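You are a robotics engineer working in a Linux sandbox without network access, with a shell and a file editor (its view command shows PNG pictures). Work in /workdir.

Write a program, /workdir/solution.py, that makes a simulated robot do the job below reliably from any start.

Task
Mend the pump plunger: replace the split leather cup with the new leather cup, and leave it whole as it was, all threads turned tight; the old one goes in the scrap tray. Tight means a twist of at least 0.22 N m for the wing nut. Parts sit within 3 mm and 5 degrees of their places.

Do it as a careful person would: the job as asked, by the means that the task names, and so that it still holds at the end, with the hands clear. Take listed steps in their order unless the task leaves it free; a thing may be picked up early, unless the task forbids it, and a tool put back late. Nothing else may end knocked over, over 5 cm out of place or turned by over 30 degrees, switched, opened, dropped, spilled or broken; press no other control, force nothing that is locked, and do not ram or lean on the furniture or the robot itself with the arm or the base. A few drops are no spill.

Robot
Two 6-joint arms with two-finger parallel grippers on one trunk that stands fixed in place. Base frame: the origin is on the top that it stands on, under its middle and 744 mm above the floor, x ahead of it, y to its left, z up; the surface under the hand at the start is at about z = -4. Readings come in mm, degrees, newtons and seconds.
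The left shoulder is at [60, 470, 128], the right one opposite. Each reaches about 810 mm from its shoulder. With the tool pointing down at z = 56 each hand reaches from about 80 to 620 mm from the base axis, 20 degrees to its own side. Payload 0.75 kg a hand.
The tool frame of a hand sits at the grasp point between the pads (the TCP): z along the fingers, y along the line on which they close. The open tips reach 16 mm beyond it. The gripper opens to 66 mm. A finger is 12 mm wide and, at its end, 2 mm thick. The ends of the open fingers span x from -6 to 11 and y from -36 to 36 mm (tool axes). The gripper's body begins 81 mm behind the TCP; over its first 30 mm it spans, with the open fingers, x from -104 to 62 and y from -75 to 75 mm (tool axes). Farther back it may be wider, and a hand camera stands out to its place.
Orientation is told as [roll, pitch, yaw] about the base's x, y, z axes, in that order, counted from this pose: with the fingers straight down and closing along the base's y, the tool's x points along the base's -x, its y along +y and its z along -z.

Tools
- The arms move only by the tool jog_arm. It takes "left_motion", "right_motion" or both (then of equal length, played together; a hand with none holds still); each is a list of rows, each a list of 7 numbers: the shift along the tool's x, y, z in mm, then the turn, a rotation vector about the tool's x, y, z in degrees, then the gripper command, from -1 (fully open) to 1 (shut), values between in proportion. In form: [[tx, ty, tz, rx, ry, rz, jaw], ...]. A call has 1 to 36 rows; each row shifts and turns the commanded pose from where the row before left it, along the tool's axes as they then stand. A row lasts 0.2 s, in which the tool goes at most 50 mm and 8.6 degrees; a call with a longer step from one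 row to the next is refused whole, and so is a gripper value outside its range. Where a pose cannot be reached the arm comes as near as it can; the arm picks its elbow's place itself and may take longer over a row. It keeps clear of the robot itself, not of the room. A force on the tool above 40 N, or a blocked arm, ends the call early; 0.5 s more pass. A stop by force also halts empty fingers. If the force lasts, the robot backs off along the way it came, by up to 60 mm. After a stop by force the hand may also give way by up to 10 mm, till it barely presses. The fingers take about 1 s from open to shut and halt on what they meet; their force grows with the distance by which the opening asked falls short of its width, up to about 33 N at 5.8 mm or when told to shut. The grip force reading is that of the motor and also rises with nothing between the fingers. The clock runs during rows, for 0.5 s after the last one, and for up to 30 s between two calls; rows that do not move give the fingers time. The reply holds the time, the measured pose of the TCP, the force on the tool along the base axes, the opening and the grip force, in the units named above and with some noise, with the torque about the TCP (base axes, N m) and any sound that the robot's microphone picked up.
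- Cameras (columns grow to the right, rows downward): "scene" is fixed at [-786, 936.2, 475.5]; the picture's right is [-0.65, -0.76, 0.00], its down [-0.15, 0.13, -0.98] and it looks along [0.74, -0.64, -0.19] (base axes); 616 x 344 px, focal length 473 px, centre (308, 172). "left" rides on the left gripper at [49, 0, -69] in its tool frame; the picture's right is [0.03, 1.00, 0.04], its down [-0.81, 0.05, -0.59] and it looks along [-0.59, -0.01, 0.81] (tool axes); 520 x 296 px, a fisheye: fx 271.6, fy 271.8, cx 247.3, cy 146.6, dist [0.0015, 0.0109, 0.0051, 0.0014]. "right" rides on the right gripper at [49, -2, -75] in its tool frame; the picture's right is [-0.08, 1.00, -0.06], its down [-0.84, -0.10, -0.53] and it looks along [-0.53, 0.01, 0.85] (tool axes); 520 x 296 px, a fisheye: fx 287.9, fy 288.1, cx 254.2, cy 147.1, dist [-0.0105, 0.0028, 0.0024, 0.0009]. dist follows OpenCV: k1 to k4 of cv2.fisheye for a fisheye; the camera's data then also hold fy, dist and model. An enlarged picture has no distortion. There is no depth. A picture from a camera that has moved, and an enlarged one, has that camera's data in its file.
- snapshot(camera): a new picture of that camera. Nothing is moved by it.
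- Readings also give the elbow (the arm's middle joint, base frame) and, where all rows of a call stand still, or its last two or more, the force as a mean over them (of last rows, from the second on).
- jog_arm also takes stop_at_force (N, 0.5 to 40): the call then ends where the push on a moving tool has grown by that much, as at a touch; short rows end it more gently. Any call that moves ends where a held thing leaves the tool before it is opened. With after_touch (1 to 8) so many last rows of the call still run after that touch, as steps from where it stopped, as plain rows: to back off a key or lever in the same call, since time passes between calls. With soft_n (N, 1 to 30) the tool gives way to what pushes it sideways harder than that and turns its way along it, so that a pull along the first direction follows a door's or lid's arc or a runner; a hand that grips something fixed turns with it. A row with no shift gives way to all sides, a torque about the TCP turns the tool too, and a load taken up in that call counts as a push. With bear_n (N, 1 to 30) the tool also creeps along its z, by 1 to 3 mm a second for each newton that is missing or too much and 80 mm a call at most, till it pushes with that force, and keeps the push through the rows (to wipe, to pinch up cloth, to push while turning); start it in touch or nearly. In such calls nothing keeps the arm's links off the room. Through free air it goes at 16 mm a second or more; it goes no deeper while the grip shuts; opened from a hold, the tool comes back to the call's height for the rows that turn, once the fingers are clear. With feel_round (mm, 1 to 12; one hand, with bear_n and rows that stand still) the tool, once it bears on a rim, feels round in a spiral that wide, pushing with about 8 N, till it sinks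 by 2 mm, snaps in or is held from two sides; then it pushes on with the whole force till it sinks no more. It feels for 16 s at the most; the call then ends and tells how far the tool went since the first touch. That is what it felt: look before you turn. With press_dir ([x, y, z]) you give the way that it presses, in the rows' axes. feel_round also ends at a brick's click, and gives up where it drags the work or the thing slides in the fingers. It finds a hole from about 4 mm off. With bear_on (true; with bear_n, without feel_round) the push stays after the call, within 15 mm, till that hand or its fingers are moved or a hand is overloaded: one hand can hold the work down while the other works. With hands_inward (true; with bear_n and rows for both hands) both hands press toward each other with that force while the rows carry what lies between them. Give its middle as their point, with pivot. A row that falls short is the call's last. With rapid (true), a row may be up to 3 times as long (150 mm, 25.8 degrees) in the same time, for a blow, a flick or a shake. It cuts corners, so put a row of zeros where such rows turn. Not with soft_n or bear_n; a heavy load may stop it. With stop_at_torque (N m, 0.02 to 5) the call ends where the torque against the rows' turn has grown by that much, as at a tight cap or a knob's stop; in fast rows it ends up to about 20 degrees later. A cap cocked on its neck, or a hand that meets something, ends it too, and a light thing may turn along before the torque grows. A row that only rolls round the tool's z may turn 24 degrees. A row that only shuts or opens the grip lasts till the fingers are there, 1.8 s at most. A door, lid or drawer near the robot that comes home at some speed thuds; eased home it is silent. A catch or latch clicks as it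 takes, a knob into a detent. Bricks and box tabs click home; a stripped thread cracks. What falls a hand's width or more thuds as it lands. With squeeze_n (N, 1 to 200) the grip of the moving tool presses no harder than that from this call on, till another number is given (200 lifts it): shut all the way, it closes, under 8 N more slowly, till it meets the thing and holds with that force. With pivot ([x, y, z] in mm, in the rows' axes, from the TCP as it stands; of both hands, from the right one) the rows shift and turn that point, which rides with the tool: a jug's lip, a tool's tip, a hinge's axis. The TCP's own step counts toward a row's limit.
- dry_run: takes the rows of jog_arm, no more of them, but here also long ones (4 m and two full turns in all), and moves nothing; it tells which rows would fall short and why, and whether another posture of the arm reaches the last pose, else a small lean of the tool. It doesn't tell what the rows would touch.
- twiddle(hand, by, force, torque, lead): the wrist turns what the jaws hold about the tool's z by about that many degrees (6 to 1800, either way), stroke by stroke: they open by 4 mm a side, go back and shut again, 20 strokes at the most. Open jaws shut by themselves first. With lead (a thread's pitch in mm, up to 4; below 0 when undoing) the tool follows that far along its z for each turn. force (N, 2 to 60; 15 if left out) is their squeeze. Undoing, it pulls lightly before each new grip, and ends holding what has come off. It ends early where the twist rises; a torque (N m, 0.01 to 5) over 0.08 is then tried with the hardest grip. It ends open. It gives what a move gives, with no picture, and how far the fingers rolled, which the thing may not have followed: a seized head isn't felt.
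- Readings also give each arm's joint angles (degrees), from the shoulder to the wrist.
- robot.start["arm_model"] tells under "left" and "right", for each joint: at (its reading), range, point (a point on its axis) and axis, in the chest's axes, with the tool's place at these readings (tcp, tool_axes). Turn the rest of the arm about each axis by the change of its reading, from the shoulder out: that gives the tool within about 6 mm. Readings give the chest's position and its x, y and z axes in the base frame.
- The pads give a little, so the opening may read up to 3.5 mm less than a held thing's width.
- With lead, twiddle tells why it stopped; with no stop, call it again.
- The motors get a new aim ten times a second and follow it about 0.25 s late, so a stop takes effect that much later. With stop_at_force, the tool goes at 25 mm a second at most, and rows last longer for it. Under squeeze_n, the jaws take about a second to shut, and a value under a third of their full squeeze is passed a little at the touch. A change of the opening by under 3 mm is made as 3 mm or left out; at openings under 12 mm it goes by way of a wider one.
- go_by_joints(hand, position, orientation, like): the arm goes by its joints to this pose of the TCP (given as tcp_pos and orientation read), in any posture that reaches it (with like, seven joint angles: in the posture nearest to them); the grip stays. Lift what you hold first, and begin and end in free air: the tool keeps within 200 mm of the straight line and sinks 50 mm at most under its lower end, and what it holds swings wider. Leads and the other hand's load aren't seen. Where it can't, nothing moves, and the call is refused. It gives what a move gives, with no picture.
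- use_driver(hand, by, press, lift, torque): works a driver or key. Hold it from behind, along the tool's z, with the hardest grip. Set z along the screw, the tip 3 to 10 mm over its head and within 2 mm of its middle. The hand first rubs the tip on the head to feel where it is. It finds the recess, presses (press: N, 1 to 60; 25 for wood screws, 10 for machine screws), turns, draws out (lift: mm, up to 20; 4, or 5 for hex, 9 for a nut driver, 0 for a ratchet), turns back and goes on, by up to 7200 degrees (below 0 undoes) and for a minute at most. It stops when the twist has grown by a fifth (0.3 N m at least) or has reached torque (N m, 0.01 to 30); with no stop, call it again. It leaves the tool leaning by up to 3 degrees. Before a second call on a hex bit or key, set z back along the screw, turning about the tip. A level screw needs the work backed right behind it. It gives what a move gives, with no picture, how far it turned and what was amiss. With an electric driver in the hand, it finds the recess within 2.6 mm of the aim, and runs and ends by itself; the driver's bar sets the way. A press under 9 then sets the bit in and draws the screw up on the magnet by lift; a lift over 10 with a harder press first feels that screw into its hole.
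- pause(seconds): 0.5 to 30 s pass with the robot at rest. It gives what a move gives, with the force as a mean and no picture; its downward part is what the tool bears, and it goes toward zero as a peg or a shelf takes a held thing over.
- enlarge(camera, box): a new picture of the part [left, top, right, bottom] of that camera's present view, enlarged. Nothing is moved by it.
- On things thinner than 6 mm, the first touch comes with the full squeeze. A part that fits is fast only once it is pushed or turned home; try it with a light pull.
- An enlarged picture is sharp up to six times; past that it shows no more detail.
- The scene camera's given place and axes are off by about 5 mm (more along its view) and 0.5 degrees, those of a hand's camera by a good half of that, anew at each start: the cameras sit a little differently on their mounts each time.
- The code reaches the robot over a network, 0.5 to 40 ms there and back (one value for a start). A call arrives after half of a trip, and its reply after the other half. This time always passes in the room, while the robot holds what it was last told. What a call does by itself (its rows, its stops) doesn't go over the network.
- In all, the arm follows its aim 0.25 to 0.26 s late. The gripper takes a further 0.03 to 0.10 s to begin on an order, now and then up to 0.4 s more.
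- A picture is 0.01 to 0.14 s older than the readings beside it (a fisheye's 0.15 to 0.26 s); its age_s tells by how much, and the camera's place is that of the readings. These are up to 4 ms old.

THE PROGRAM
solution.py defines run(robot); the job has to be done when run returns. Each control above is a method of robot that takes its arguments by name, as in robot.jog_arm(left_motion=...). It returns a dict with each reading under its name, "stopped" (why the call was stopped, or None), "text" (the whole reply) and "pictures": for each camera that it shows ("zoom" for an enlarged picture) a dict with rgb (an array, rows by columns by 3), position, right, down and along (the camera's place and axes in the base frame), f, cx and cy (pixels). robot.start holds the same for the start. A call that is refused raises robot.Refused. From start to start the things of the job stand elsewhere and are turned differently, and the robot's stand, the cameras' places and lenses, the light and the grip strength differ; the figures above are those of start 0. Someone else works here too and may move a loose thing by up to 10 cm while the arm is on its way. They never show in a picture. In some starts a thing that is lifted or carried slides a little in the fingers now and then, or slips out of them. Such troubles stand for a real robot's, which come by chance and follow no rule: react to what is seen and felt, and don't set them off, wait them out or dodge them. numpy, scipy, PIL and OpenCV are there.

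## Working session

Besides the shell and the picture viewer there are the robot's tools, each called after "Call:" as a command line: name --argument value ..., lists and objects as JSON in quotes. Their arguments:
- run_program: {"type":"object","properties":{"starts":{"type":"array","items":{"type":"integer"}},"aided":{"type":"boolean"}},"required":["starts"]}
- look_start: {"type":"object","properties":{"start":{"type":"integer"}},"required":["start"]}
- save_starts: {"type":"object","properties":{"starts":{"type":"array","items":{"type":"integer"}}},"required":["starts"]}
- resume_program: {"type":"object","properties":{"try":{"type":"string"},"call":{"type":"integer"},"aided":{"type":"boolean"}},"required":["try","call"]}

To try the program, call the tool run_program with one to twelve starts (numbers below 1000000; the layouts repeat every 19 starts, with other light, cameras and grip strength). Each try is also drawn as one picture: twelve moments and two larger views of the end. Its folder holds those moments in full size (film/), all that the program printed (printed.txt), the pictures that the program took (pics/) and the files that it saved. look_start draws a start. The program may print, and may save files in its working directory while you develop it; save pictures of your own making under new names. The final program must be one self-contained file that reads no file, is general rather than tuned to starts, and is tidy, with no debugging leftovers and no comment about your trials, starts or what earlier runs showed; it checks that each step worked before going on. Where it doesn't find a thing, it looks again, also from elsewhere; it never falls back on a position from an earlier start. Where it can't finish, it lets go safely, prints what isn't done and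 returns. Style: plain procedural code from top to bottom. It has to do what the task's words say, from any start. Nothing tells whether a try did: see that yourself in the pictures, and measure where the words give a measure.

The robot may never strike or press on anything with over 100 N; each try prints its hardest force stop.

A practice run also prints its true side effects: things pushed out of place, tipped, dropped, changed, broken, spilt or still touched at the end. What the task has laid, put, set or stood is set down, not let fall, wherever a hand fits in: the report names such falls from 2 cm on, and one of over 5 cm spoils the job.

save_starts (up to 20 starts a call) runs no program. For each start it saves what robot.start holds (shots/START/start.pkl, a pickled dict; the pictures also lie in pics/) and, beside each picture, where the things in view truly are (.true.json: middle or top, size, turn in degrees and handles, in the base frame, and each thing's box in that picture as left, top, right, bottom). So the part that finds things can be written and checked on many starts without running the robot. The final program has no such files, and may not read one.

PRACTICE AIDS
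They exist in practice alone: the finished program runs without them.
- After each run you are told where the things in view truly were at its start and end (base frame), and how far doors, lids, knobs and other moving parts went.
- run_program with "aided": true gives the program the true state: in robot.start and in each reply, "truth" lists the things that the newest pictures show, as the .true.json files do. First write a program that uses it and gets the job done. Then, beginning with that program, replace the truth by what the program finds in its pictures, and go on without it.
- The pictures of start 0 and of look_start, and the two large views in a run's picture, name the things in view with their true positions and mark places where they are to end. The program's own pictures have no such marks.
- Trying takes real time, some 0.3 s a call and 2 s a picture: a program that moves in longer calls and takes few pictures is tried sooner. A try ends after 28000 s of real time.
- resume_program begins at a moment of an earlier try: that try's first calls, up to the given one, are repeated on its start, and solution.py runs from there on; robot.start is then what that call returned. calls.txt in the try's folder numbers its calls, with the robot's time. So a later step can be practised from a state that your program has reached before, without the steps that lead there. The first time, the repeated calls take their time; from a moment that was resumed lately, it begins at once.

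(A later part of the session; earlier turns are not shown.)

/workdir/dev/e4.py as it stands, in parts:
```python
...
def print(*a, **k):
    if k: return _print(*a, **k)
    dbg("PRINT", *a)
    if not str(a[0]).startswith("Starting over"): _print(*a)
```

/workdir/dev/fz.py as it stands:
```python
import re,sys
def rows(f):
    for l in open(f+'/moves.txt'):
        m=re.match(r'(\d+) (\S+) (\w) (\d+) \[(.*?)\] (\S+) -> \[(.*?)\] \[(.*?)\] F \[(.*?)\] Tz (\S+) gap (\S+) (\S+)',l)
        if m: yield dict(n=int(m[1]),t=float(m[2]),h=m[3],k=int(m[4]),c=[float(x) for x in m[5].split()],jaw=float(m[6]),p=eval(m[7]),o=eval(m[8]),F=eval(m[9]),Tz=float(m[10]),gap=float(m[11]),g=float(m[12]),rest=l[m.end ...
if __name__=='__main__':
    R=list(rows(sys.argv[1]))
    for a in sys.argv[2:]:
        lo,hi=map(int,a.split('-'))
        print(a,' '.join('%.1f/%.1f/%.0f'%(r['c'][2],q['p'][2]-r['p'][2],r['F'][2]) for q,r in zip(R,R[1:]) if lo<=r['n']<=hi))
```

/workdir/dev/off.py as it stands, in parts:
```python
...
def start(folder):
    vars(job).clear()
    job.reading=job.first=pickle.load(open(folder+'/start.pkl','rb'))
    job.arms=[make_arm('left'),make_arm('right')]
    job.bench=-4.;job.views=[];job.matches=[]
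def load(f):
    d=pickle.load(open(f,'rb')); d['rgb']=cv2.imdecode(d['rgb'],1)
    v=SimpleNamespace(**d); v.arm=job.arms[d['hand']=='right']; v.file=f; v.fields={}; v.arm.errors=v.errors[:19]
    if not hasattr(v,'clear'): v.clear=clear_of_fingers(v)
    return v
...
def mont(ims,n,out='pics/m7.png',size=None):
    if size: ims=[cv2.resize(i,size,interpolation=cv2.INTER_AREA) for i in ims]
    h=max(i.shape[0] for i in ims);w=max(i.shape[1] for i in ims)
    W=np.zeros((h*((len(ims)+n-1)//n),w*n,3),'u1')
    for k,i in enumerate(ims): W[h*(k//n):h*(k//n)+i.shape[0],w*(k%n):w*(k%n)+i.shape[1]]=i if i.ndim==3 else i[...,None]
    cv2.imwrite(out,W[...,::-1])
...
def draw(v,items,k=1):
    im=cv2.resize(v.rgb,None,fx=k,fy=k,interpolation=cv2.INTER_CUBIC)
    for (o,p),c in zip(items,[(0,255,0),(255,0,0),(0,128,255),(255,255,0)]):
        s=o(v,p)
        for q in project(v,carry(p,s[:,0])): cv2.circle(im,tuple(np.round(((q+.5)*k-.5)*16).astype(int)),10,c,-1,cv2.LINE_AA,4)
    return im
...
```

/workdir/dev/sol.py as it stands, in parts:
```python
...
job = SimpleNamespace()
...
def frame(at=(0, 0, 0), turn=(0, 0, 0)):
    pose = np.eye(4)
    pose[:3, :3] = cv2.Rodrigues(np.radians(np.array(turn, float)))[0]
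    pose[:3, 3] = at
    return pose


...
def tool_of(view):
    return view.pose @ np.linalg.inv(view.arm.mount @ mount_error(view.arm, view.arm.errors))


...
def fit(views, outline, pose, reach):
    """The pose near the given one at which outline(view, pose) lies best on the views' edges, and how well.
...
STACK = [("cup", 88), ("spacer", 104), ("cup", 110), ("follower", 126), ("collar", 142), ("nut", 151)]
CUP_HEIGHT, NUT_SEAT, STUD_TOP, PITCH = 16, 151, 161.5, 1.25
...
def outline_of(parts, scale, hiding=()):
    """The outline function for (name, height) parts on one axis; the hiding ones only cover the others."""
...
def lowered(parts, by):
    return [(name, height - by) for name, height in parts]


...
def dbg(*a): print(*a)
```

Call:
run_program --starts '[51,52,53,54,55,56,57,59,65,66,69,58]' --aided true

```text
start 51: the program ran to its end; ended at 510 s after 399 calls; force stops 0; side effects: none; picture: runs/030_start51/film.png
truly, at the start (base frame, mm): leather cup middle [120.0, 89.0, 85.0], turned -93.0 degrees; leather cup middle [18.0, 181.0, 4.0], turned -17.0 degrees; brass follower middle [120.0, 89.0, 121.0], turned -93.0 degrees; steel collar middle [120.0, 89.0, 132.0], turned -93.0 degrees; wing nut middle [120.0, 89.0, 147.0], turned -93.0 degrees; split leather cup middle [120.0, 89.0, 106.0], turned -93.0 degrees; scrap top [164.0, -215.0, 0.0], turned -104.0 degrees; shed mug middle [540.0, -540.0, 48.0], turned 11.0 degrees; plunger leaflet middle [320.0, 88.0, 121.0], turned -82.0 degrees; scrap tray middle [164.0, -215.0, 8.0], turned -104.0 degrees
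truly, at the end (base frame, mm): leather cup middle [120.0, 89.0, 86.0], turned -93.0 degrees; brass spacer middle [120.0, 89.0, 101.0], turned -93.0 degrees; leather cup middle [18.0, 181.0, 4.0], turned -17.0 degrees; brass follower middle [163.0, 317.0, 4.0], turned -71.0 degrees; steel collar middle [22.0, 275.0, 0.0], turned -86.0 degrees; wing nut middle [108.0, 232.0, 7.0], turned 45.0 degrees; split leather cup middle [118.0, 91.0, 119.0], turned -93.0 degrees; scrap top [164.0, -215.0, 0.0], turned -104.0 degrees; scrap tray middle [164.0, -215.0, 8.0], turned -104.0 degrees; plunger leaflet middle [320.0, 88.0, 121.0], turned -82.0 degrees
Giving up: the right hand does not get to where it has to. Not done: put the split cup in the scrap tray; build up the plunger with the new cup; turn the wing nut tight.
The right hand is not clear: stopped in row 2 (right hand): the arm was blocked; the commanded pose is now the measured one.

start 52: the program ran to its end; ended at 1028 s after 883 calls; force stops 0; side effects: none; picture: runs/030_start52/film.png
truly, at the start (base frame, mm): leather cup middle [261.0, 42.0, 85.0], turned -90.0 degrees; leather cup middle [311.0, 125.0, 3.0], turned -17.0 degrees; brass follower middle [261.0, 42.0, 120.0], turned -90.0 degrees; steel collar middle [261.0, 42.0, 132.0], turned -90.0 degrees; wing nut middle [261.0, 42.0, 148.0], turned -12.0 degrees; split leather cup middle [261.0, 42.0, 105.0], turned -90.0 degrees; scrap top [127.0, -130.0, -1.0], turned -118.0 degrees; plunger leaflet middle [502.0, -79.0, 127.0], turned -87.0 degrees; scrap tray middle [127.0, -130.0, 7.0], turned -118.0 degrees
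truly, at the end (base frame, mm): leather cup middle [261.0, 42.0, 85.0], turned -90.0 degrees; leather cup middle [261.0, 42.0, 105.0], turned -37.0 degrees; brass follower middle [261.0, 41.0, 120.0], turned -92.0 degrees; steel collar middle [261.0, 42.0, 132.0], turned -93.0 degrees; wing nut middle [261.0, 42.0, 147.0], turned -62.0 degrees; split leather cup middle [126.0, -132.0, 6.0], turned 51.0 degrees; scrap top [127.0, -130.0, -1.0], turned -118.0 degrees; scrap tray middle [127.0, -130.0, 7.0], turned -118.0 degrees; plunger leaflet middle [502.0, -79.0, 127.0], turned -87.0 degrees

start 53: the program ran to its end; ended at 1018 s after 897 calls; force stops 0; side effects: none; picture: runs/030_start53/film.png
truly, at the start (base frame, mm): leather cup middle [108.0, -71.0, 93.0], turned 89.0 degrees; leather cup middle [9.0, -146.0, 4.0], turned 107.0 degrees; brass follower middle [108.0, -71.0, 131.0], turned 89.0 degrees; steel collar middle [108.0, -71.0, 144.0], turned 89.0 degrees; wing nut middle [108.0, -71.0, 160.0], turned 89.0 degrees; split leather cup middle [108.0, -71.0, 115.0], turned 89.0 degrees; scrap top [193.0, 135.0, 1.0], turned 100.0 degrees
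truly, at the end (base frame, mm): leather cup middle [108.0, -71.0, 93.0], turned 89.0 degrees; leather cup middle [108.0, -72.0, 115.0], turned -30.0 degrees; brass follower middle [108.0, -72.0, 131.0], turned 89.0 degrees; steel collar middle [108.0, -72.0, 144.0], turned 87.0 degrees; wing nut middle [108.0, -71.0, 160.0], turned -128.0 degrees; split leather cup middle [192.0, 137.0, 9.0], turned 66.0 degrees; scrap top [193.0, 135.0, 1.0], turned 100.0 degrees; scrap tray middle [193.0, 135.0, 9.0], turned 100.0 degrees

start 54: the program ran to its end; ended at 1284 s after 1179 calls; force stops 0; side effects: none; picture: runs/030_start54/film.png
truly, at the start (base frame, mm): leather cup middle [142.0, 113.0, 3.0], turned -90.0 degrees; leather cup middle [244.0, 147.0, 107.0], turned -91.0 degrees; brass follower middle [244.0, 147.0, 122.0], turned -91.0 degrees; steel collar middle [244.0, 147.0, 134.0], turned -91.0 degrees; wing nut middle [244.0, 147.0, 151.0], turned -14.0 degrees; split leather cup middle [244.0, 147.0, 86.0], turned -91.0 degrees; scrap top [211.0, -141.0, -1.0], turned -80.0 degrees; plunger leaflet middle [505.0, 12.0, 132.0], turned -103.0 degrees
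truly, at the end (base frame, mm): leather cup middle [244.0, 148.0, 86.0], turned 2.0 degrees; leather cup middle [243.0, 147.0, 107.0], turned -89.0 degrees; brass follower middle [243.0, 147.0, 122.0], turned -107.0 degrees; steel collar middle [244.0, 148.0, 134.0], turned -91.0 degrees; wing nut middle [244.0, 147.0, 149.0], turned -126.0 degrees; split leather cup middle [209.0, -141.0, 7.0], turned -119.0 degrees; scrap top [211.0, -141.0, -1.0], turned -80.0 degrees; scrap tray middle [211.0, -141.0, 7.0], turned -80.0 degrees

start 55: the program ran to its end; ended at 978 s after 834 calls; force stops 0; side effects: none; picture: runs/030_start55/film.png
truly, at the start (base frame, mm): leather cup middle [246.0, 51.0, 93.0], turned -86.0 degrees; brass spacer middle [246.0, 51.0, 111.0], turned -86.0 degrees; leather cup middle [170.0, 154.0, 5.0], turned 145.0 degrees; brass follower middle [246.0, 51.0, 132.0], turned -86.0 degrees; steel collar middle [246.0, 51.0, 144.0], turned -86.0 degrees; wing nut middle [246.0, 51.0, 161.0], turned -158.0 degrees; split leather cup middle [246.0, 51.0, 116.0], turned -86.0 degrees; scrap top [302.0, -110.0, 1.0], turned -111.0 degrees; plunger leaflet middle [491.0, -23.0, 127.0], turned -87.0 degrees; scrap tray middle [302.0, -110.0, 9.0], turned -111.0 degrees
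truly, at the end (base frame, mm): leather cup middle [246.0, 51.0, 93.0], turned -86.0 degrees; leather cup middle [246.0, 52.0, 115.0], turned 166.0 degrees; brass follower middle [246.0, 51.0, 132.0], turned -86.0 degrees; steel collar middle [245.0, 52.0, 144.0], turned -87.0 degrees; wing nut middle [246.0, 51.0, 160.0], turned 60.0 degrees; split leather cup middle [301.0, -113.0, 9.0], turned -113.0 degrees; scrap top [302.0, -110.0, 1.0], turned -111.0 degrees; scrap tray middle [302.0, -110.0, 9.0], turned -111.0 degrees

start 56: the program ran to its end; ended at 1242 s after 1127 calls; force stops 0; side effects: none; picture: runs/030_start56/film.png
truly, at the start (base frame, mm): leather cup middle [317.0, 176.0, 8.0], turned 84.0 degrees; leather cup middle [266.0, 39.0, 124.0], turned -88.0 degrees; brass follower middle [266.0, 39.0, 141.0], turned -88.0 degrees; steel collar middle [266.0, 39.0, 155.0], turned -88.0 degrees; wing nut middle [266.0, 39.0, 172.0], turned -88.0 degrees; split leather cup middle [266.0, 39.0, 101.0], turned -88.0 degrees; scrap top [141.0, -131.0, 3.0], turned -114.0 degrees; scrap tray middle [141.0, -131.0, 12.0], turned -114.0 degrees; plunger leaflet middle [538.0, -25.0, 138.0], turned -94.0 degrees
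truly, at the end (base frame, mm): leather cup middle [266.0, 39.0, 101.0], turned 79.0 degrees; leather cup middle [266.0, 39.0, 124.0], turned -89.0 degrees; brass follower middle [266.0, 39.0, 141.0], turned -93.0 degrees; steel collar middle [266.0, 39.0, 155.0], turned -93.0 degrees; wing nut middle [266.0, 39.0, 172.0], turned 4.0 degrees; split leather cup middle [144.0, -132.0, 12.0], turned -129.0 degrees; scrap top [143.0, -132.0, 3.0], turned -114.0 degrees; scrap tray middle [143.0, -132.0, 12.0], turned -114.0 degrees

start 57: the program ran to its end; ended at 354 s after 279 calls; force stops 0; side effects: none; picture: runs/030_start57/film.png
truly, at the start (base frame, mm): leather cup middle [121.0, 127.0, 4.0], turned -16.0 degrees; leather cup middle [207.0, -36.0, 113.0], turned -91.0 degrees; brass follower middle [207.0, -36.0, 129.0], turned -91.0 degrees; steel collar middle [207.0, -36.0, 141.0], turned -91.0 degrees; wing nut middle [207.0, -36.0, 157.0], turned 32.0 degrees; split leather cup middle [207.0, -36.0, 91.0], turned -91.0 degrees; scrap top [156.0, -165.0, 0.0], turned -71.0 degrees; scrap tray middle [156.0, -165.0, 8.0], turned -71.0 degrees; plunger leaflet middle [489.0, -58.0, 124.0], turned -82.0 degrees
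truly, at the end (base frame, mm): leather cup middle [121.0, 127.0, 4.0], turned -16.0 degrees; leather cup middle [207.0, -36.0, 113.0], turned -91.0 degrees; brass follower middle [207.0, -36.0, 129.0], turned -91.0 degrees; steel collar middle [207.0, -36.0, 141.0], turned -91.0 degrees; wing nut middle [207.0, -36.0, 158.0], turned 27.0 degrees; split leather cup middle [207.0, -36.0, 91.0], turned -91.0 degrees; scrap top [156.0, -165.0, 0.0], turned -71.0 degrees; scrap tray middle [156.0, -165.0, 8.0], turned -71.0 degrees; plunger leaflet middle [489.0, -58.0, 124.0], turned -82.0 degrees
Giving up: the wing nut does not get to the bench. Not done: put the split cup in the scrap tray; build up the plunger with the new cup; turn the wing nut tight.

start 59: the program ran to its end; ended at 1004 s after 856 calls; force stops 0; side effects: none; picture: runs/030_start59/film.png
truly, at the start (base frame, mm): leather cup middle [273.0, 59.0, 88.0], turned -90.0 degrees; leather cup middle [244.0, 164.0, -1.0], turned 86.0 degrees; brass follower middle [273.0, 59.0, 127.0], turned -90.0 degrees; steel collar middle [273.0, 59.0, 139.0], turned -90.0 degrees; wing nut middle [273.0, 59.0, 156.0], turned -90.0 degrees; split leather cup middle [273.0, 59.0, 110.0], turned -90.0 degrees; scrap top [338.0, -214.0, -5.0], turned -83.0 degrees; scrap tray middle [338.0, -214.0, 3.0], turned -83.0 degrees; plunger leaflet middle [530.0, 182.0, 116.0], turned -73.0 degrees
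truly, at the end (base frame, mm): leather cup middle [273.0, 59.0, 88.0], turned -90.0 degrees; leather cup middle [273.0, 60.0, 110.0], turned -66.0 degrees; brass follower middle [273.0, 59.0, 126.0], turned 164.0 degrees; steel collar middle [272.0, 59.0, 139.0], turned -152.0 degrees; wing nut middle [273.0, 59.0, 155.0], turned 0.0 degrees; split leather cup middle [337.0, -215.0, 3.0], turned -144.0 degrees; scrap top [338.0, -214.0, -5.0], turned -83.0 degrees; scrap tray middle [338.0, -214.0, 3.0], turned -83.0 degrees; plunger leaflet middle [530.0, 182.0, 116.0], turned -73.0 degrees

start 65: the program ran to its end; ended at 1382 s after 1232 calls; force stops 0; side effects: none; picture: runs/030_start65/film.png
truly, at the start (base frame, mm): leather cup middle [286.0, 231.0, 2.0], turned -9.0 degrees; leather cup middle [276.0, 25.0, 105.0], turned -88.0 degrees; brass follower middle [276.0, 25.0, 120.0], turned -88.0 degrees; steel collar middle [276.0, 25.0, 132.0], turned -88.0 degrees; wing nut middle [276.0, 25.0, 147.0], turned 128.0 degrees; split leather cup middle [276.0, 25.0, 84.0], turned -88.0 degrees; scrap top [253.0, -235.0, -1.0], turned -106.0 degrees; scrap tray middle [253.0, -235.0, 9.0], turned -106.0 degrees; plunger leaflet middle [556.0, 55.0, 127.0], turned -80.0 degrees
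truly, at the end (base frame, mm): leather cup middle [276.0, 26.0, 84.0], turned 17.0 degrees; leather cup middle [275.0, 25.0, 105.0], turned -87.0 degrees; brass follower middle [275.0, 25.0, 120.0], turned -93.0 degrees; steel collar middle [275.0, 25.0, 131.0], turned -89.0 degrees; wing nut middle [276.0, 25.0, 146.0], turned 135.0 degrees; split leather cup middle [252.0, -232.0, 7.0], turned -67.0 degrees; scrap top [251.0, -232.0, -1.0], turned -107.0 degrees; scrap tray middle [251.0, -232.0, 9.0], turned -107.0 degrees

start 66: the program ran to its end; ended at 976 s after 845 calls; force stops 0; side effects: none; picture: runs/030_start66/film.png
truly, at the start (base frame, mm): leather cup middle [218.0, 74.0, 86.0], turned -89.0 degrees; brass spacer middle [218.0, 74.0, 103.0], turned -89.0 degrees; leather cup middle [244.0, 192.0, -2.0], turned 93.0 degrees; brass follower middle [218.0, 74.0, 124.0], turned -89.0 degrees; steel collar middle [218.0, 74.0, 137.0], turned -89.0 degrees; wing nut middle [218.0, 74.0, 153.0], turned -11.0 degrees; split leather cup middle [218.0, 74.0, 108.0], turned -89.0 degrees; scrap top [158.0, -166.0, -6.0], turned -54.0 degrees; plunger leaflet middle [509.0, 213.0, 129.0], turned -98.0 degrees; scrap tray middle [158.0, -166.0, 2.0], turned -54.0 degrees
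truly, at the end (base frame, mm): leather cup middle [218.0, 74.0, 86.0], turned -89.0 degrees; brass spacer middle [218.0, 74.0, 103.0], turned -89.0 degrees; leather cup middle [217.0, 75.0, 108.0], turned -35.0 degrees; brass follower middle [218.0, 75.0, 124.0], turned -97.0 degrees; steel collar middle [217.0, 75.0, 137.0], turned -90.0 degrees; wing nut middle [218.0, 74.0, 153.0], turned 20.0 degrees; split leather cup middle [155.0, -168.0, 2.0], turned -171.0 degrees; scrap top [158.0, -166.0, -6.0], turned -54.0 degrees; plunger leaflet middle [509.0, 213.0, 129.0], turned -98.0 degrees; scrap tray middle [158.0, -166.0, 2.0], turned -54.0 degrees

start 69: the program ran to its end; ended at 976 s after 848 calls; force stops 0; side effects: none; picture: runs/030_start69/film.png
truly, at the start (base frame, mm): leather cup middle [261.0, 8.0, 97.0], turned -95.0 degrees; brass spacer middle [261.0, 8.0, 115.0], turned -95.0 degrees; leather cup middle [304.0, 105.0, 5.0], turned 139.0 degrees; brass follower middle [261.0, 8.0, 137.0], turned -95.0 degrees; steel collar middle [261.0, 8.0, 150.0], turned -95.0 degrees; wing nut middle [261.0, 8.0, 169.0], turned 100.0 degrees; split leather cup middle [261.0, 8.0, 120.0], turned -95.0 degrees; scrap top [158.0, -144.0, 0.0], turned -112.0 degrees; scrap tray middle [158.0, -144.0, 8.0], turned -112.0 degrees; plunger leaflet middle [533.0, 79.0, 133.0], turned -91.0 degrees
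truly, at the end (base frame, mm): leather cup middle [261.0, 8.0, 97.0], turned -95.0 degrees; brass spacer middle [261.0, 8.0, 115.0], turned -95.0 degrees; leather cup middle [261.0, 8.0, 120.0], turned 13.0 degrees; brass follower middle [261.0, 8.0, 137.0], turned -95.0 degrees; steel collar middle [261.0, 9.0, 150.0], turned -95.0 degrees; wing nut middle [261.0, 8.0, 167.0], turned 45.0 degrees; split leather cup middle [156.0, -145.0, 8.0], turned -134.0 degrees; scrap top [158.0, -144.0, 0.0], turned -112.0 degrees; scrap tray middle [158.0, -144.0, 8.0], turned -112.0 degrees; plunger leaflet middle [533.0, 79.0, 133.0], turned -91.0 degrees

start 58: the program ran to its end; ended at 1298 s after 1176 calls; force stops 0; side effects: none; picture: runs/030_start58/film.png
truly, at the start (base frame, mm): leather cup middle [229.0, 146.0, 7.0], turned -176.0 degrees; leather cup middle [222.0, -11.0, 114.0], turned -86.0 degrees; brass follower middle [222.0, -11.0, 129.0], turned -86.0 degrees; steel collar middle [222.0, -11.0, 141.0], turned -86.0 degrees; wing nut middle [222.0, -11.0, 158.0], turned -70.0 degrees; split leather cup middle [222.0, -11.0, 92.0], turned -86.0 degrees; scrap top [128.0, -164.0, 3.0], turned -95.0 degrees; plunger leaflet middle [463.0, 5.0, 132.0], turned -80.0 degrees; scrap tray middle [128.0, -164.0, 11.0], turned -95.0 degrees
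truly, at the end (base frame, mm): leather cup middle [222.0, -11.0, 92.0], turned 148.0 degrees; leather cup middle [222.0, -11.0, 114.0], turned -69.0 degrees; brass follower middle [222.0, -11.0, 129.0], turned -86.0 degrees; steel collar middle [222.0, -11.0, 141.0], turned -86.0 degrees; wing nut middle [222.0, -11.0, 157.0], turned -100.0 degrees; split leather cup middle [127.0, -164.0, 11.0], turned -82.0 degrees; scrap top [128.0, -164.0, 3.0], turned -95.0 degrees; scrap tray middle [128.0, -164.0, 11.0], turned -95.0 degrees
```

```bash
cd /workdir; cat > dev/ms.sh <<'E'
#!/bin/bash
grep "MISHAP\|PRINT [GT]\|clings? 0\.[3-9]" /workdir/runs/$1*/dbg.txt | sed 's/np.float64//g; s/  */ /g; s/.*_start//; s/\/dbg.txt//; s/; the commanded.*//; s/MISHAP //' | cut -c1-${2:-130}
E
chmod +x dev/ms.sh; dev/ms.sh 030
```

```text
51:[319 421] clings? 0.7
51:[369 476] follower bench the right hand does not get to where it has to
51:[392 500] PRINT Giving up: the right hand does not get to where it has to. Not done: put the split cup in the scrap tray; build
51:[399 510] PRINT The right hand is not clear: stopped in row 2 (right hand): the arm was blocked
52:[299 382] clings? 0.69
52:[492 605] new cup rod the new cup is not where it was
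54:[300 382] follower bench stopped in row 1 (left hand): the held thing left the tool
54:[688 760] spacer rod the spacer is not where it was
54:[865 928] follower rod stopped in row 6 (left hand): the held thing left the tool
55:[673 756] wing nut rod the wing nut is not where it was
56:[974 1030] wing nut rod the wing nut is not where it was
57:[113 175] wing nut bench the wing nut is not on its stud
57:[131 194] wing nut bench the wing nut is not on its stud
57:[142 207] wing nut bench the wing nut is not on its stud
57:[170 238] wing nut bench the wing nut is not on its stud
57:[198 263] wing nut bench the wing nut is not on its stud
57:[220 285] wing nut bench the wing nut is not on its stud
57:[230 297] wing nut bench the wing nut is not on its stud
57:[259 329] wing nut bench the wing nut is not on its stud
57:[274 344] PRINT Giving up: the wing nut does not get to the bench. Not done: put the split cup in the scrap tray; build up the 
59:[619 720] collar rod the collar is not where it was
65:[306 408] clings? 0.65
65:[471 572] clings? 0.62
65:[777 894] spacer rod stopped in row 4 (left hand): the held thing left the tool
66:[236 336] collar bench stopped in row 1 (left hand): the held thing left the tool
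```

```bash
cd /workdir && grep -v "creep\|STATE\|PRINT" runs/030_start57/dbg.txt | sed 's/np.float64//g; s/  */ /g' | sed -n '4,16p' | cut -c1-170
```

```text
[98 159] measured 0.33 1.0273480748235913 [207.94 -30.27 -17.27] -3.7064073291754247
[100 164] nut [ 0.01 -0.97 1.29] [-1.02 -0.91 2.94] 123.6 0.66 in tool [ 0.5 2.29 50.34]
[103 167] nut [-2.37 1.82 -0. ] [-1.55 0.37 -0.18] 117.2 0.4 in tool [ 5.88 -2.31 54.79]
[113 175] nut [-2.91 0.63 -0.16] [-1.79 0.16 1.19] 121.7 0.36 in tool [-0.21 -1.02 20.94]
[113 175] MISHAP wing nut bench the wing nut is not on its stud
[121 183] find_again wing nut [204.03 -28.08 137.67]
[127 190] nut [-0.07 -0.91 1.29] [-0.96 -0.91 2.87] 123.5 0.66 in tool [ 2.99 -0.19 51.22]
[128 190] nut [-0.07 -0.87 1.29] [-0.93 -0.93 2.78] 123.5 0.66 in tool [ 2.97 -0.21 51.31]
[131 194] nut [-2.83 1. 0.02] [-1.51 0.43 -0.39] 117.7 0.4 in tool [ 1.28 -3.28 58.48]
[131 194] MISHAP wing nut bench the wing nut is not on its stud
[132 196] find_again wing nut [206.95 -32.07 141.93]
[138 203] nut [-0.02 -0.99 1.29] [-1.16 -0.87 2.95] 123.5 0.66 in tool [ 2.33 1.39 51.1 ]
[139 203] nut [ 0.01 -0.95 1.3 ] [-1.16 -0.87 2.88] 123.5 0.66 in tool [ 2.29 1.36 51.16]
```

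```bash
cd /workdir && for d in runs/030_* runs/021_*; do echo ${d##*start} $(grep -m1 "plunger" $d/dbg.txt | sed 's/np.float64//g; s/array//g; s/[()]//g; s/  */ /g; s/\.,/,/g' | cut -d' ' -f4- | cut -c1-66) "|" $(grep measured $d/dbg.txt | sed 's/  */ /g; s/\(\.[0-9][0-9][0-9]\)[0-9]*/\1/g' | cut -d' ' -f4-); done
```

```text
51 [[116, 89, -3.], 0.61, 0.92, [115, 89, -8.], 0.56, 0.96, [117, 92, | 0.57 0.934 [115.28 89.65 -4.62] -3.483 ['right hand out of reach, approached as far as the arm can: row 1 (row 1: joint 4 at its end (1 is at the shoulder); short by 18.0 mm and 5.0 degrees)', 'stopped in row 2 (right hand): the arm was blocked; the commanded pose is now the measured one'] The right hand is not clear: stopped in row 2 (right hand): the arm was blocked; the commanded pose is now the measured one.
52 [[259, 40, -3.], 0.55, 0.92, [259, 40, -7.], 0.53, 0.96, [258, 43, | 0.46 0.927 [258.8 40.31 -3.69] -4.589 ['stopped in row 20 (left hand): the torque grew by the amount asked; the commanded pose is now the measured one']
53 [[110, -73, -1.], 0.6, 1.0, [110, -73, -5.], 0.54, 1.04, [110, -72 | 0.56 1.008 [109.97 -72.89 -3.36] -3.654 ['stopped in row 20 (right hand): the torque grew by the amount asked; the commanded pose is now the measured one']
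54 [[242, 144, -4.], 0.56, 0.96, [242, 145, 1.], 0.55, 0.92, [243, 14 | 0.5 0.948 [242.49 144. -3.77] -3.539 ['stopped in row 1 (left hand): the held thing left the tool; the commanded pose is now the measured one'] Starting over: stopped in row 1 (left hand): the held thing left the tool; the commanded pose is now the measured one follower bench stopped in row 1 (left hand): the held thing left the tool; the commanded pose is now the measured one ['heard: thud', 'stopped in row 6 (left hand): the held thing left the tool; the commanded pose is now the measured one'] Starting over: stopped in row 6 (left hand): the held thing left the tool; the commanded pose is now the measured one follower rod stopped in row 6 (left hand): the held thing left the tool; the commanded pose is now the measured one ['stopped in row 20 (left hand): the torque grew by the amount asked; the commanded pose is now the measured one']
55 [[249, 51, -2.], 0.57, 1.0, [249, 51, -7.], 0.53, 1.04, [249, 51, | 0.51 1.006 [248.58 50.65 -3.55] -2.312 ['stopped in row 22 (left hand): the torque grew by the amount asked; the commanded pose is now the measured one']
56 [[266, 41, 4.], 0.61, 1.04, [266, 41, -1.], 0.58, 1.08, [265, 40, | 0.55 1.062 [265.71 40.52 -0.39] -1.015 ['stopped in row 10 (left hand): the torque grew by the amount asked; the commanded pose is now the measured one']
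57 [[209, -31, 1.], 0.43, 0.96, [209, -32, -3.], 0.42, 1.0, [210, -26 | 0.33 1.027 [207.94 -30.27 -17.27] -3.706
58 [[221, -12, 2.], 0.53, 0.96, [221, -12, -1.], 0.47, 1.0, [222, -13 | 0.49 0.974 [220.85 -11.9 -2.39] -0.321 ['stopped in row 15 (right hand): the torque grew by the amount asked; the commanded pose is now the measured one']
59 [[274, 58, -7.], 0.6, 1.0, [274, 58, -11.], 0.59, 1.04, [273, 58, | 0.56 1.021 [273.07 58. -9.84] -9.027 ['stopped in row 8 (left hand): the torque grew by the amount asked; the commanded pose is now the measured one']
65 [[272, 24, -3.], 0.55, 0.92, [273, 24, -8.], 0.49, 0.96, [269, 27, | 0.51 0.933 [273.1 24.12 -6.67] -5.412 ['stopped in row 4 (left hand): the held thing left the tool; the commanded pose is now the measured one'] Starting over: stopped in row 4 (left hand): the held thing left the tool; the commanded pose is now the measured one spacer rod stopped in row 4 (left hand): the held thing left the tool; the commanded pose is now the measured one ['stopped in row 14 (left hand): the torque grew by the amount asked; the commanded pose is now the measured one']
66 [[223, 71, -8.], 0.57, 1.0, [223, 71, -5.], 0.54, 0.96, [223, 72, | 0.51 1.000 [223.14 71.66 -8.18] -8.670 ['stopped in row 1 (left hand): the held thing left the tool; the commanded pose is now the measured one'] Starting over: stopped in row 1 (left hand): the held thing left the tool; the commanded pose is now the measured one collar bench stopped in row 1 (left hand): the held thing left the tool; the commanded pose is now the measured one ['stopped in row 22 (left hand): the torque grew by the amount asked; the commanded pose is now the measured one']
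69 [[268, 8, -2.], 0.6, 1.04, [268, 8, -6.], 0.57, 1.08, [268, 8, -1. | 0.51 1.054 [267.98 8.24 -3.93] -3.603 ['stopped in row 26 (left hand): the torque grew by the amount asked; the commanded pose is now the measured one']
38 [[207, -32, 1.], 0.55, 0.96, [207, -32, -2.], 0.54, 1.0, [208, -32 | 0.52 0.984 [207.43 -31.99 -3.61] -3.816 ['stopped in row 7 (right hand): the held thing left the tool; the commanded pose is now the measured one'] Starting over: stopped in row 7 (right hand): the held thing left the tool; the commanded pose is now the measured one wing nut rod stopped in row 7 (right hand): the held thing left the tool; the commanded pose is now the measured one
40 [[273, 57, -7.], 0.56, 1.0, [273, 58, -13.], 0.55, 1.04, [273, 57, | 0.52 1.016 [272.9 57.26 -8.54] -9.446 ['stopped in row 9 (left hand): the torque grew by the amount asked; the commanded pose is now the measured one']
44 [[167, -4, -3.], 0.53, 0.96, [167, -4, -6.], 0.49, 1.0, [168, -4, | 0.46 0.978 [167.69 -4.14 -6.6 ] -4.061 ['stopped in row 1 (right hand): the held thing left the tool; the commanded pose is now the measured one'] Starting over: stopped in row 1 (right hand): the held thing left the tool; the commanded pose is now the measured one follower bench stopped in row 1 (right hand): the held thing left the tool; the commanded pose is now the measured one ['stopped in row 24 (right hand): the torque grew by the amount asked; the commanded pose is now the measured one']
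45 [[296, 11, 1.], 0.58, 0.96, [296, 11, -4.], 0.55, 1.0, [296, 10, 2 | 0.49 0.982 [296.48 10.62 -2.84] -1.412 ['stopped in row 12 (left hand): the torque grew by the amount asked; the commanded pose is now the measured one']
46 [[273, 23, -4.], 0.51, 0.92, [273, 23, -9.], 0.46, 0.96, [269, 26, | 0.47 0.928 [272.35 23.15 -4.5 ] -4.472
47 [[224, 72, -10.], 0.55, 1.0, [223, 72, -6.], 0.5, 0.96, [223, 72, | 0.46 1.008 [222.87 71.89 -10.96] -8.964
48 [[185, 41, -7.], 0.59, 0.92, [185, 40, -13.], 0.56, 0.96, [186, 41 | 0.55 0.945 [185.43 41.46 -8.34] -7.320 ['stopped in row 10 (left hand): the held thing left the tool; the commanded pose is now the measured one'] Starting over: stopped in row 10 (left hand): the held thing left the tool; the commanded pose is now the measured one follower bench stopped in row 10 (left hand): the held thing left the tool; the commanded pose is now the measured one ['stopped in row 5 (left hand): the torque grew by the amount asked; the commanded pose is now the measured one']
49 [[261, 164, -0.], 0.53, 1.04, [261, 164, -5.], 0.53, 1.08, [260, 1 | 0.53 1.062 [260.93 163.86 -3.77] -5.245 ['stopped in row 17 (left hand): the torque grew by the amount asked; the commanded pose is now the measured one'] ['stopped in row 7 (left hand): the torque grew by the amount asked; the commanded pose is now the measured one']
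```

```bash
cd /workdir && awk '$1>=330 && $1<=372 && $3=="r"' runs/030_start51/moves.txt | sed 's/  */ /g; s/Tz.*gap/gap/' | cut -c1-230 | awk 'NR%2==1' | head -14
```

```text
339 435.9 r 2 [0. 0. 0. 0. 0. 0.] -1.0 -> [257.9, -334.5, 317.0] [-0.7, -1.1, 42.3] F [1.4, 1.0, -6.1] gap 65.9 0.0
341 443.3 r 4 [-11.2 5.8 1.9 0.4 -1.5 0.1] -1.0 -> [101.8, -7.3, 183.8] [-18.4, -80.7, 103.5] F [-0.1, -6.5, -0.5] gap 65.9 0.0
343 445.7 r 3 [ 0.3 -0.2 -2.4 0.1 0.1 -0. ] -1.0 -> [101.9, -10.3, 178.7] [-18.6, -79.8, 103.7] F [-0.2, 10.3, -2.7] gap 65.9 0.0
345 449.1 r 4 [ 7.4 2.3 -5.1 -0.4 0.6 0.2] -1.0 -> [106.7, 34.0, 125.0] [-19.6, -80.2, 104.8] F [-0.5, 4.1, 6.0] gap 65.9 0.0
347 452.1 r 4 [-14. 1.4 1.6 -0.2 -1.6 -0.4] -1.0 -> [112.7, 77.0, 113.4] [-14.6, -79.9, 99.3] F [-1.2, -27.6, -9.8] gap 65.9 0.1
349 454.3 r 3 [-5.1 0.9 -0.8 -0.2 -0.6 -0.7] -1.0 -> [112.7, 77.9, 114.3] [-16.9, -79.9, 101.7] F [1.1, -20.2, -14.1] gap 65.9 0.0
361 464.7 r 2 [0. 0. 0. 0. 0. 0.] -1.0 -> [107.9, 81.4, 118.8] [-29.2, -79.7, 115.2] F [0.1, -1.6, -6.7] gap 65.9 0.0
363 467.9 r 4 [25.4 0.4 3.3 -0.4 3.3 -0. ] -1.0 -> [107.0, 34.0, 123.4] [-17.6, -80.0, 102.8] F [-1.3, -1.7, 3.2] gap 65.9 0.1
365 471.5 r 5 [-45. -0.1 -3.9 0. -0.7 -0. ] -1.0 -> [99.1, -9.9, 225.0] [-18.0, -80.4, 103.0] F [1.6, -0.2, -8.6] gap 65.9 0.0
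367 474.4 r 19 [ 47.6 -235. -181.6 28. 63.7 31.2] -1.0 -> [124.3, -63.7, 241.9] [3.8, -68.6, 75.6] F [-4.4, 0.9, -2.8] gap 65.9 0.2 right hand out of reach, approached as far as the arm can: row 2 (row 2: the arm can't take that p
369 476.1 r 18 [ 55.5 -236.2 -178.1 28.3 64.3 31.2] -1.0 -> [125.1, -65.1, 243.0] [4.9, -68.4, 74.1] F [-2.5, 2.0, -2.2] gap 65.9 0.1 right hand out of reach, approached as far as the arm can: row 1 (row 1: the arm can't take that
```

```bash
cd /workdir && cat > dev/t22.py <<'E'
from off import *
f='runs/030_start57'; start(f)
V=[load(x) for x in sorted(glob.glob(f+'/v*.pkl')) if int(x[-8:-4])<=98]
E=[a.errors for a in job.arms]
d=pickle.load(open(f+'/state_survey.pkl','rb'))[0]
print('scatter',d['scatter'],len(d['matches']),[(a.errors,a.tips) for a in d['arms']][1])
W=V[-4:]; o=lambda s: outline_of(lowered(STACK[2:5], NUT_SEAT), s, [("nut", 0)])
top=frame((207.4,-32,-3.6+151*.984))
for v in W:
    p,s=fit([v],o(.984),top,[12]*3); print(v.n,p[:3,3]-top[:3,3],round(s,2))
mont([draw(v,[(o(.984),top)]) for v in W],4,size=(300,300))
E
OMP_NUM_THREADS=1 python3 dev/t22.py
```

```text
scatter 0.9975205075991171 2400 (array([ 0.01, -0.2 ,  0.7 ,  2.96, -2.91,  2.43,  0.02, -0.01, -0.02, -0.49,  0.14, -0.9 , -1.41,  2.88, -4.85, -1.9 , -0.93,  0.41,  0.42]), array([  6.21, -14.77, 101.93]))
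85 [-4.35  4.47  2.76] 0.42
90 [2.3  5.15 0.82] 0.52
95 [-1.97 -5.68 -1.47] 0.49
98 [-0.2  -0.81  1.  ] 0.51
```

View /workdir/pics/m7.png

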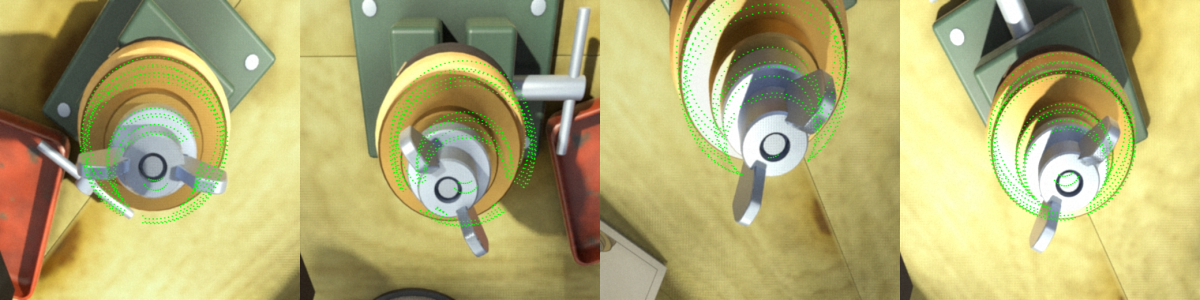

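```bash
cd /workdir && cat > dev/t22.py <<'E'
from off import *
ims=[]
for f in sorted(glob.glob('runs/030_*')+glob.glob('runs/021_*')):
    start(f); d=pickle.load(open(f+'/state_survey.pkl','rb'))[0]
    V=[load(x) for x in sorted(glob.glob(f+'/v*.pkl'))[:2]]; s=''
    for v,a in zip(V,d['arms']):
        p,sc=fit([v],finger_outline,tool_of(v),[14,14,14,0,0,2]); s+=' | %.2f %s %s'%(sc,a.errors[13:16].round(1),a.errors[16:].round(1))
        if f[-2:]=='57': ims.append(draw(v,[(finger_outline,p)]))
    print(f[-2:],'%.2f'%d['scatter'],' '.join(s.split()))
mont(ims,2,size=(400,400))
E
OMP_NUM_THREADS=1 python3 dev/t22.py
```

```text
38 0.51 | 0.93 [ 2.6 1.9 -3.2] [-0.1 0.2 -0.2] | 0.91 [ 2.3 1.6 -0.1] [0.1 0. 0.1]
40 0.60 | 0.88 [ 0.4 2. -0.8] [ 0.3 0.1 -0.1] | 0.87 [-6.3 0.3 3.3] [ 0.1 -0.1 -0. ]
44 0.62 | 0.92 [ 4.6 -0.4 -4. ] [0.1 0.2 0.1] | 0.93 [-2.7 1. 2.8] [ 0.3 -0.2 -0.2]
45 0.63 | 0.92 [-7.3 2.4 3.1] [0.1 0.1 0. ] | 0.88 [-1.7 0. 3.5] [ 0.1 -0.3 -0.3]
46 0.58 | 0.90 [ 0.2 1.1 -5.4] [0.4 0.1 0. ] | 0.89 [ 0.2 -1.2 -0.1] [-0.1 0. 0.1]
47 0.66 | 0.89 [-2.9 0.7 2.4] [-0.1 -0.3 -0.2] | 0.92 [ 0.8 -1.4 -0.8] [-0. -0.1 0.1]
48 0.67 | 0.93 [ 1.1 3.1 -4.2] [-0.1 0. -0.1] | 0.92 [-0.9 -1. 2.1] [-0.2 -0.1 -0.1]
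49 0.69 | 0.87 [1. 1.5 1.4] [ 0. -0. 0.] | 0.91 [-0.4 1.1 -1.7] [ 0. -0.2 -0. ]
51 0.65 | 0.91 [-0.8 3.9 0.5] [ 0.2 0.2 -0.1] | 0.91 [-4.5 0.9 2.9] [-0. 0. 0.]
52 0.58 | 0.90 [-3.2 1.3 1.8] [0.2 0.5 0.5] | 0.84 [0.7 2.2 1. ] [ 0.1 0. -0.2]
53 0.55 | 0.93 [-1.7 -4. 0.3] [-0.2 0.1 -0. ] | 0.94 [2.6 1.2 0. ] [ 0.3 -0.1 -0.2]
54 0.58 | 0.87 [ 2.1 2.5 -4.6] [-0.2 -0.1 -0.2] | 0.92 [-1.2 -1.3 1.9] [0.1 0.2 0.3]
55 0.64 | 0.89 [-3.2 1.4 2.1] [-0. 0.1 -0.2] | 0.89 [-1.7 -0.7 -0.9] [-0.2 0. 0.1]
56 0.56 | 0.90 [-4. 2.4 0.1] [ 0.3 -0.1 -0.1] | 0.90 [ 1.1 0.1 -3. ] [-0.2 0. 0.1]
57 1.00 | 0.89 [-0.8 1.1 4.4] [ 0.2 -0.2 -0.2] | 0.66 [ 2.9 -4.9 -1.9] [-0.9 0.4 0.4]
58 0.61 | 0.91 [ 0.1 1.3 -1.3] [-0. 0.1 0. ] | 0.92 [-1.3 1.1 3.3] [ 0.2 -0.2 -0. ]
59 0.54 | 0.90 [-2.2 1.1 2.5] [ 0. 0. -0.1] | 0.87 [ 4.3 0.8 -4. ] [-0.2 -0. -0.2]
65 0.68 | 0.92 [ 1.3 -1. -0.7] [0.2 0.1 0. ] | 0.88 [-4. 2.3 2.6] [ 0.1 -0. 0.1]
66 0.59 | 0.91 [-2.8 0.3 -2.1] [-0.1 -0.4 -0.1] | 0.92 [ 1.7 -2.3 0. ] [0.2 0. 0.1]
69 0.59 | 0.93 [-0.6 3.1 -1.3] [ 0.1 -0.1 -0.1] | 0.94 [ 2.5 0.1 -2.7] [0.1 0.2 0.1]
```

View /workdir/pics/m7.png

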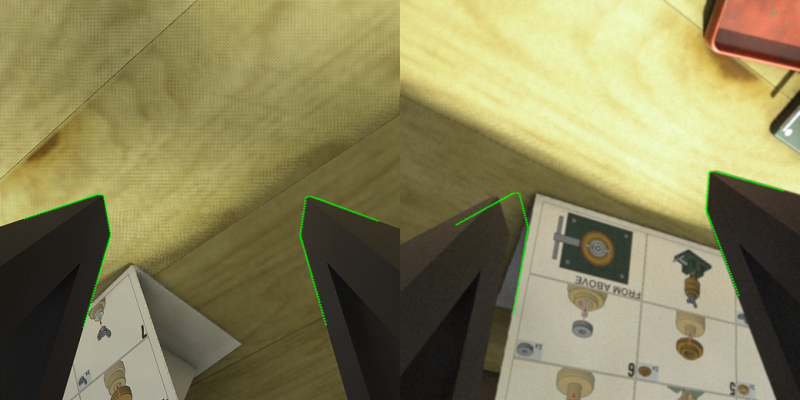

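```bash
cd /workdir && cat > /tmp/t.py <<'E'
import sys; sys.path.insert(0,'/workdir/dev')
from off import *
from fz import rows
for s,a,b in ((51,339,363),(52,319,345),(65,325,352),(65,485,520)):
    print(s,' '.join('%d:%s g%.0f/%.0f'%(r['n'],np.int32(r['F']).tolist(),r['gap'],r['g']) for r in rows('runs/030_start%d'%s) if a<=r['n']<=b and r['h']=='r' and r['p'][2]<140).replace(', ',','))
print(sorted(os.listdir('runs/030_start51/film')))
E
python3 /tmp/t.py; python3 - <<'E'
import cv2,glob
f=sorted(glob.glob('/workdir/runs/030_start51/film/*'))
im=cv2.imread(f[11]); print(im.shape); cv2.imwrite('/workdir/pics/m7.png',cv2.resize(im,None,fx=700/im.shape[1],fy=700/im.shape[1],interpolation=cv2.INTER_AREA))
E
```

```text
51 344:[-1,-9,3] g66/0 345:[0,4,6] g66/0 346:[-3,-28,-2] g66/0 347:[-1,-27,-9] g66/0 348:[0,-24,-12] g66/0 349:[1,-20,-14] g66/0 350:[0,-18,-7] g51/24 361:[0,-1,-6] g66/0 362:[0,11,-5] g66/0 363:[-1,-1,3] g66/0
52 323:[-3,-8,3] g66/0 324:[2,1,2] g66/0 325:[1,1,3] g66/0 326:[0,-3,1] g66/0 327:[-3,-10,2] g66/0 328:[-3,-9,4] g52/33 335:[1,1,1] g66/0 336:[5,10,-5] g66/0
65 325:[-1,-9,4] g66/0 326:[3,3,5] g66/0 327:[-4,-9,2] g66/0 328:[-4,-6,2] g52/27 334:[-2,-8,1] g66/0 335:[4,10,-6] g66/0
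65 496:[-3,-9,4] g66/0 497:[2,2,5] g66/0 498:[-5,-10,3] g66/0 499:[-3,-6,3] g52/22 506:[-3,-9,1] g66/0 507:[4,10,-5] g66/0
['00_0s.png', '01_25s.png', '02_51s.png', '03_83s.png', '04_109s.png', '05_145s.png', '06_181s.png', '07_227s.png', '08_284s.png', '09_336s.png', '10_415s.png', '11_510s.png']
(400, 640, 3)
```

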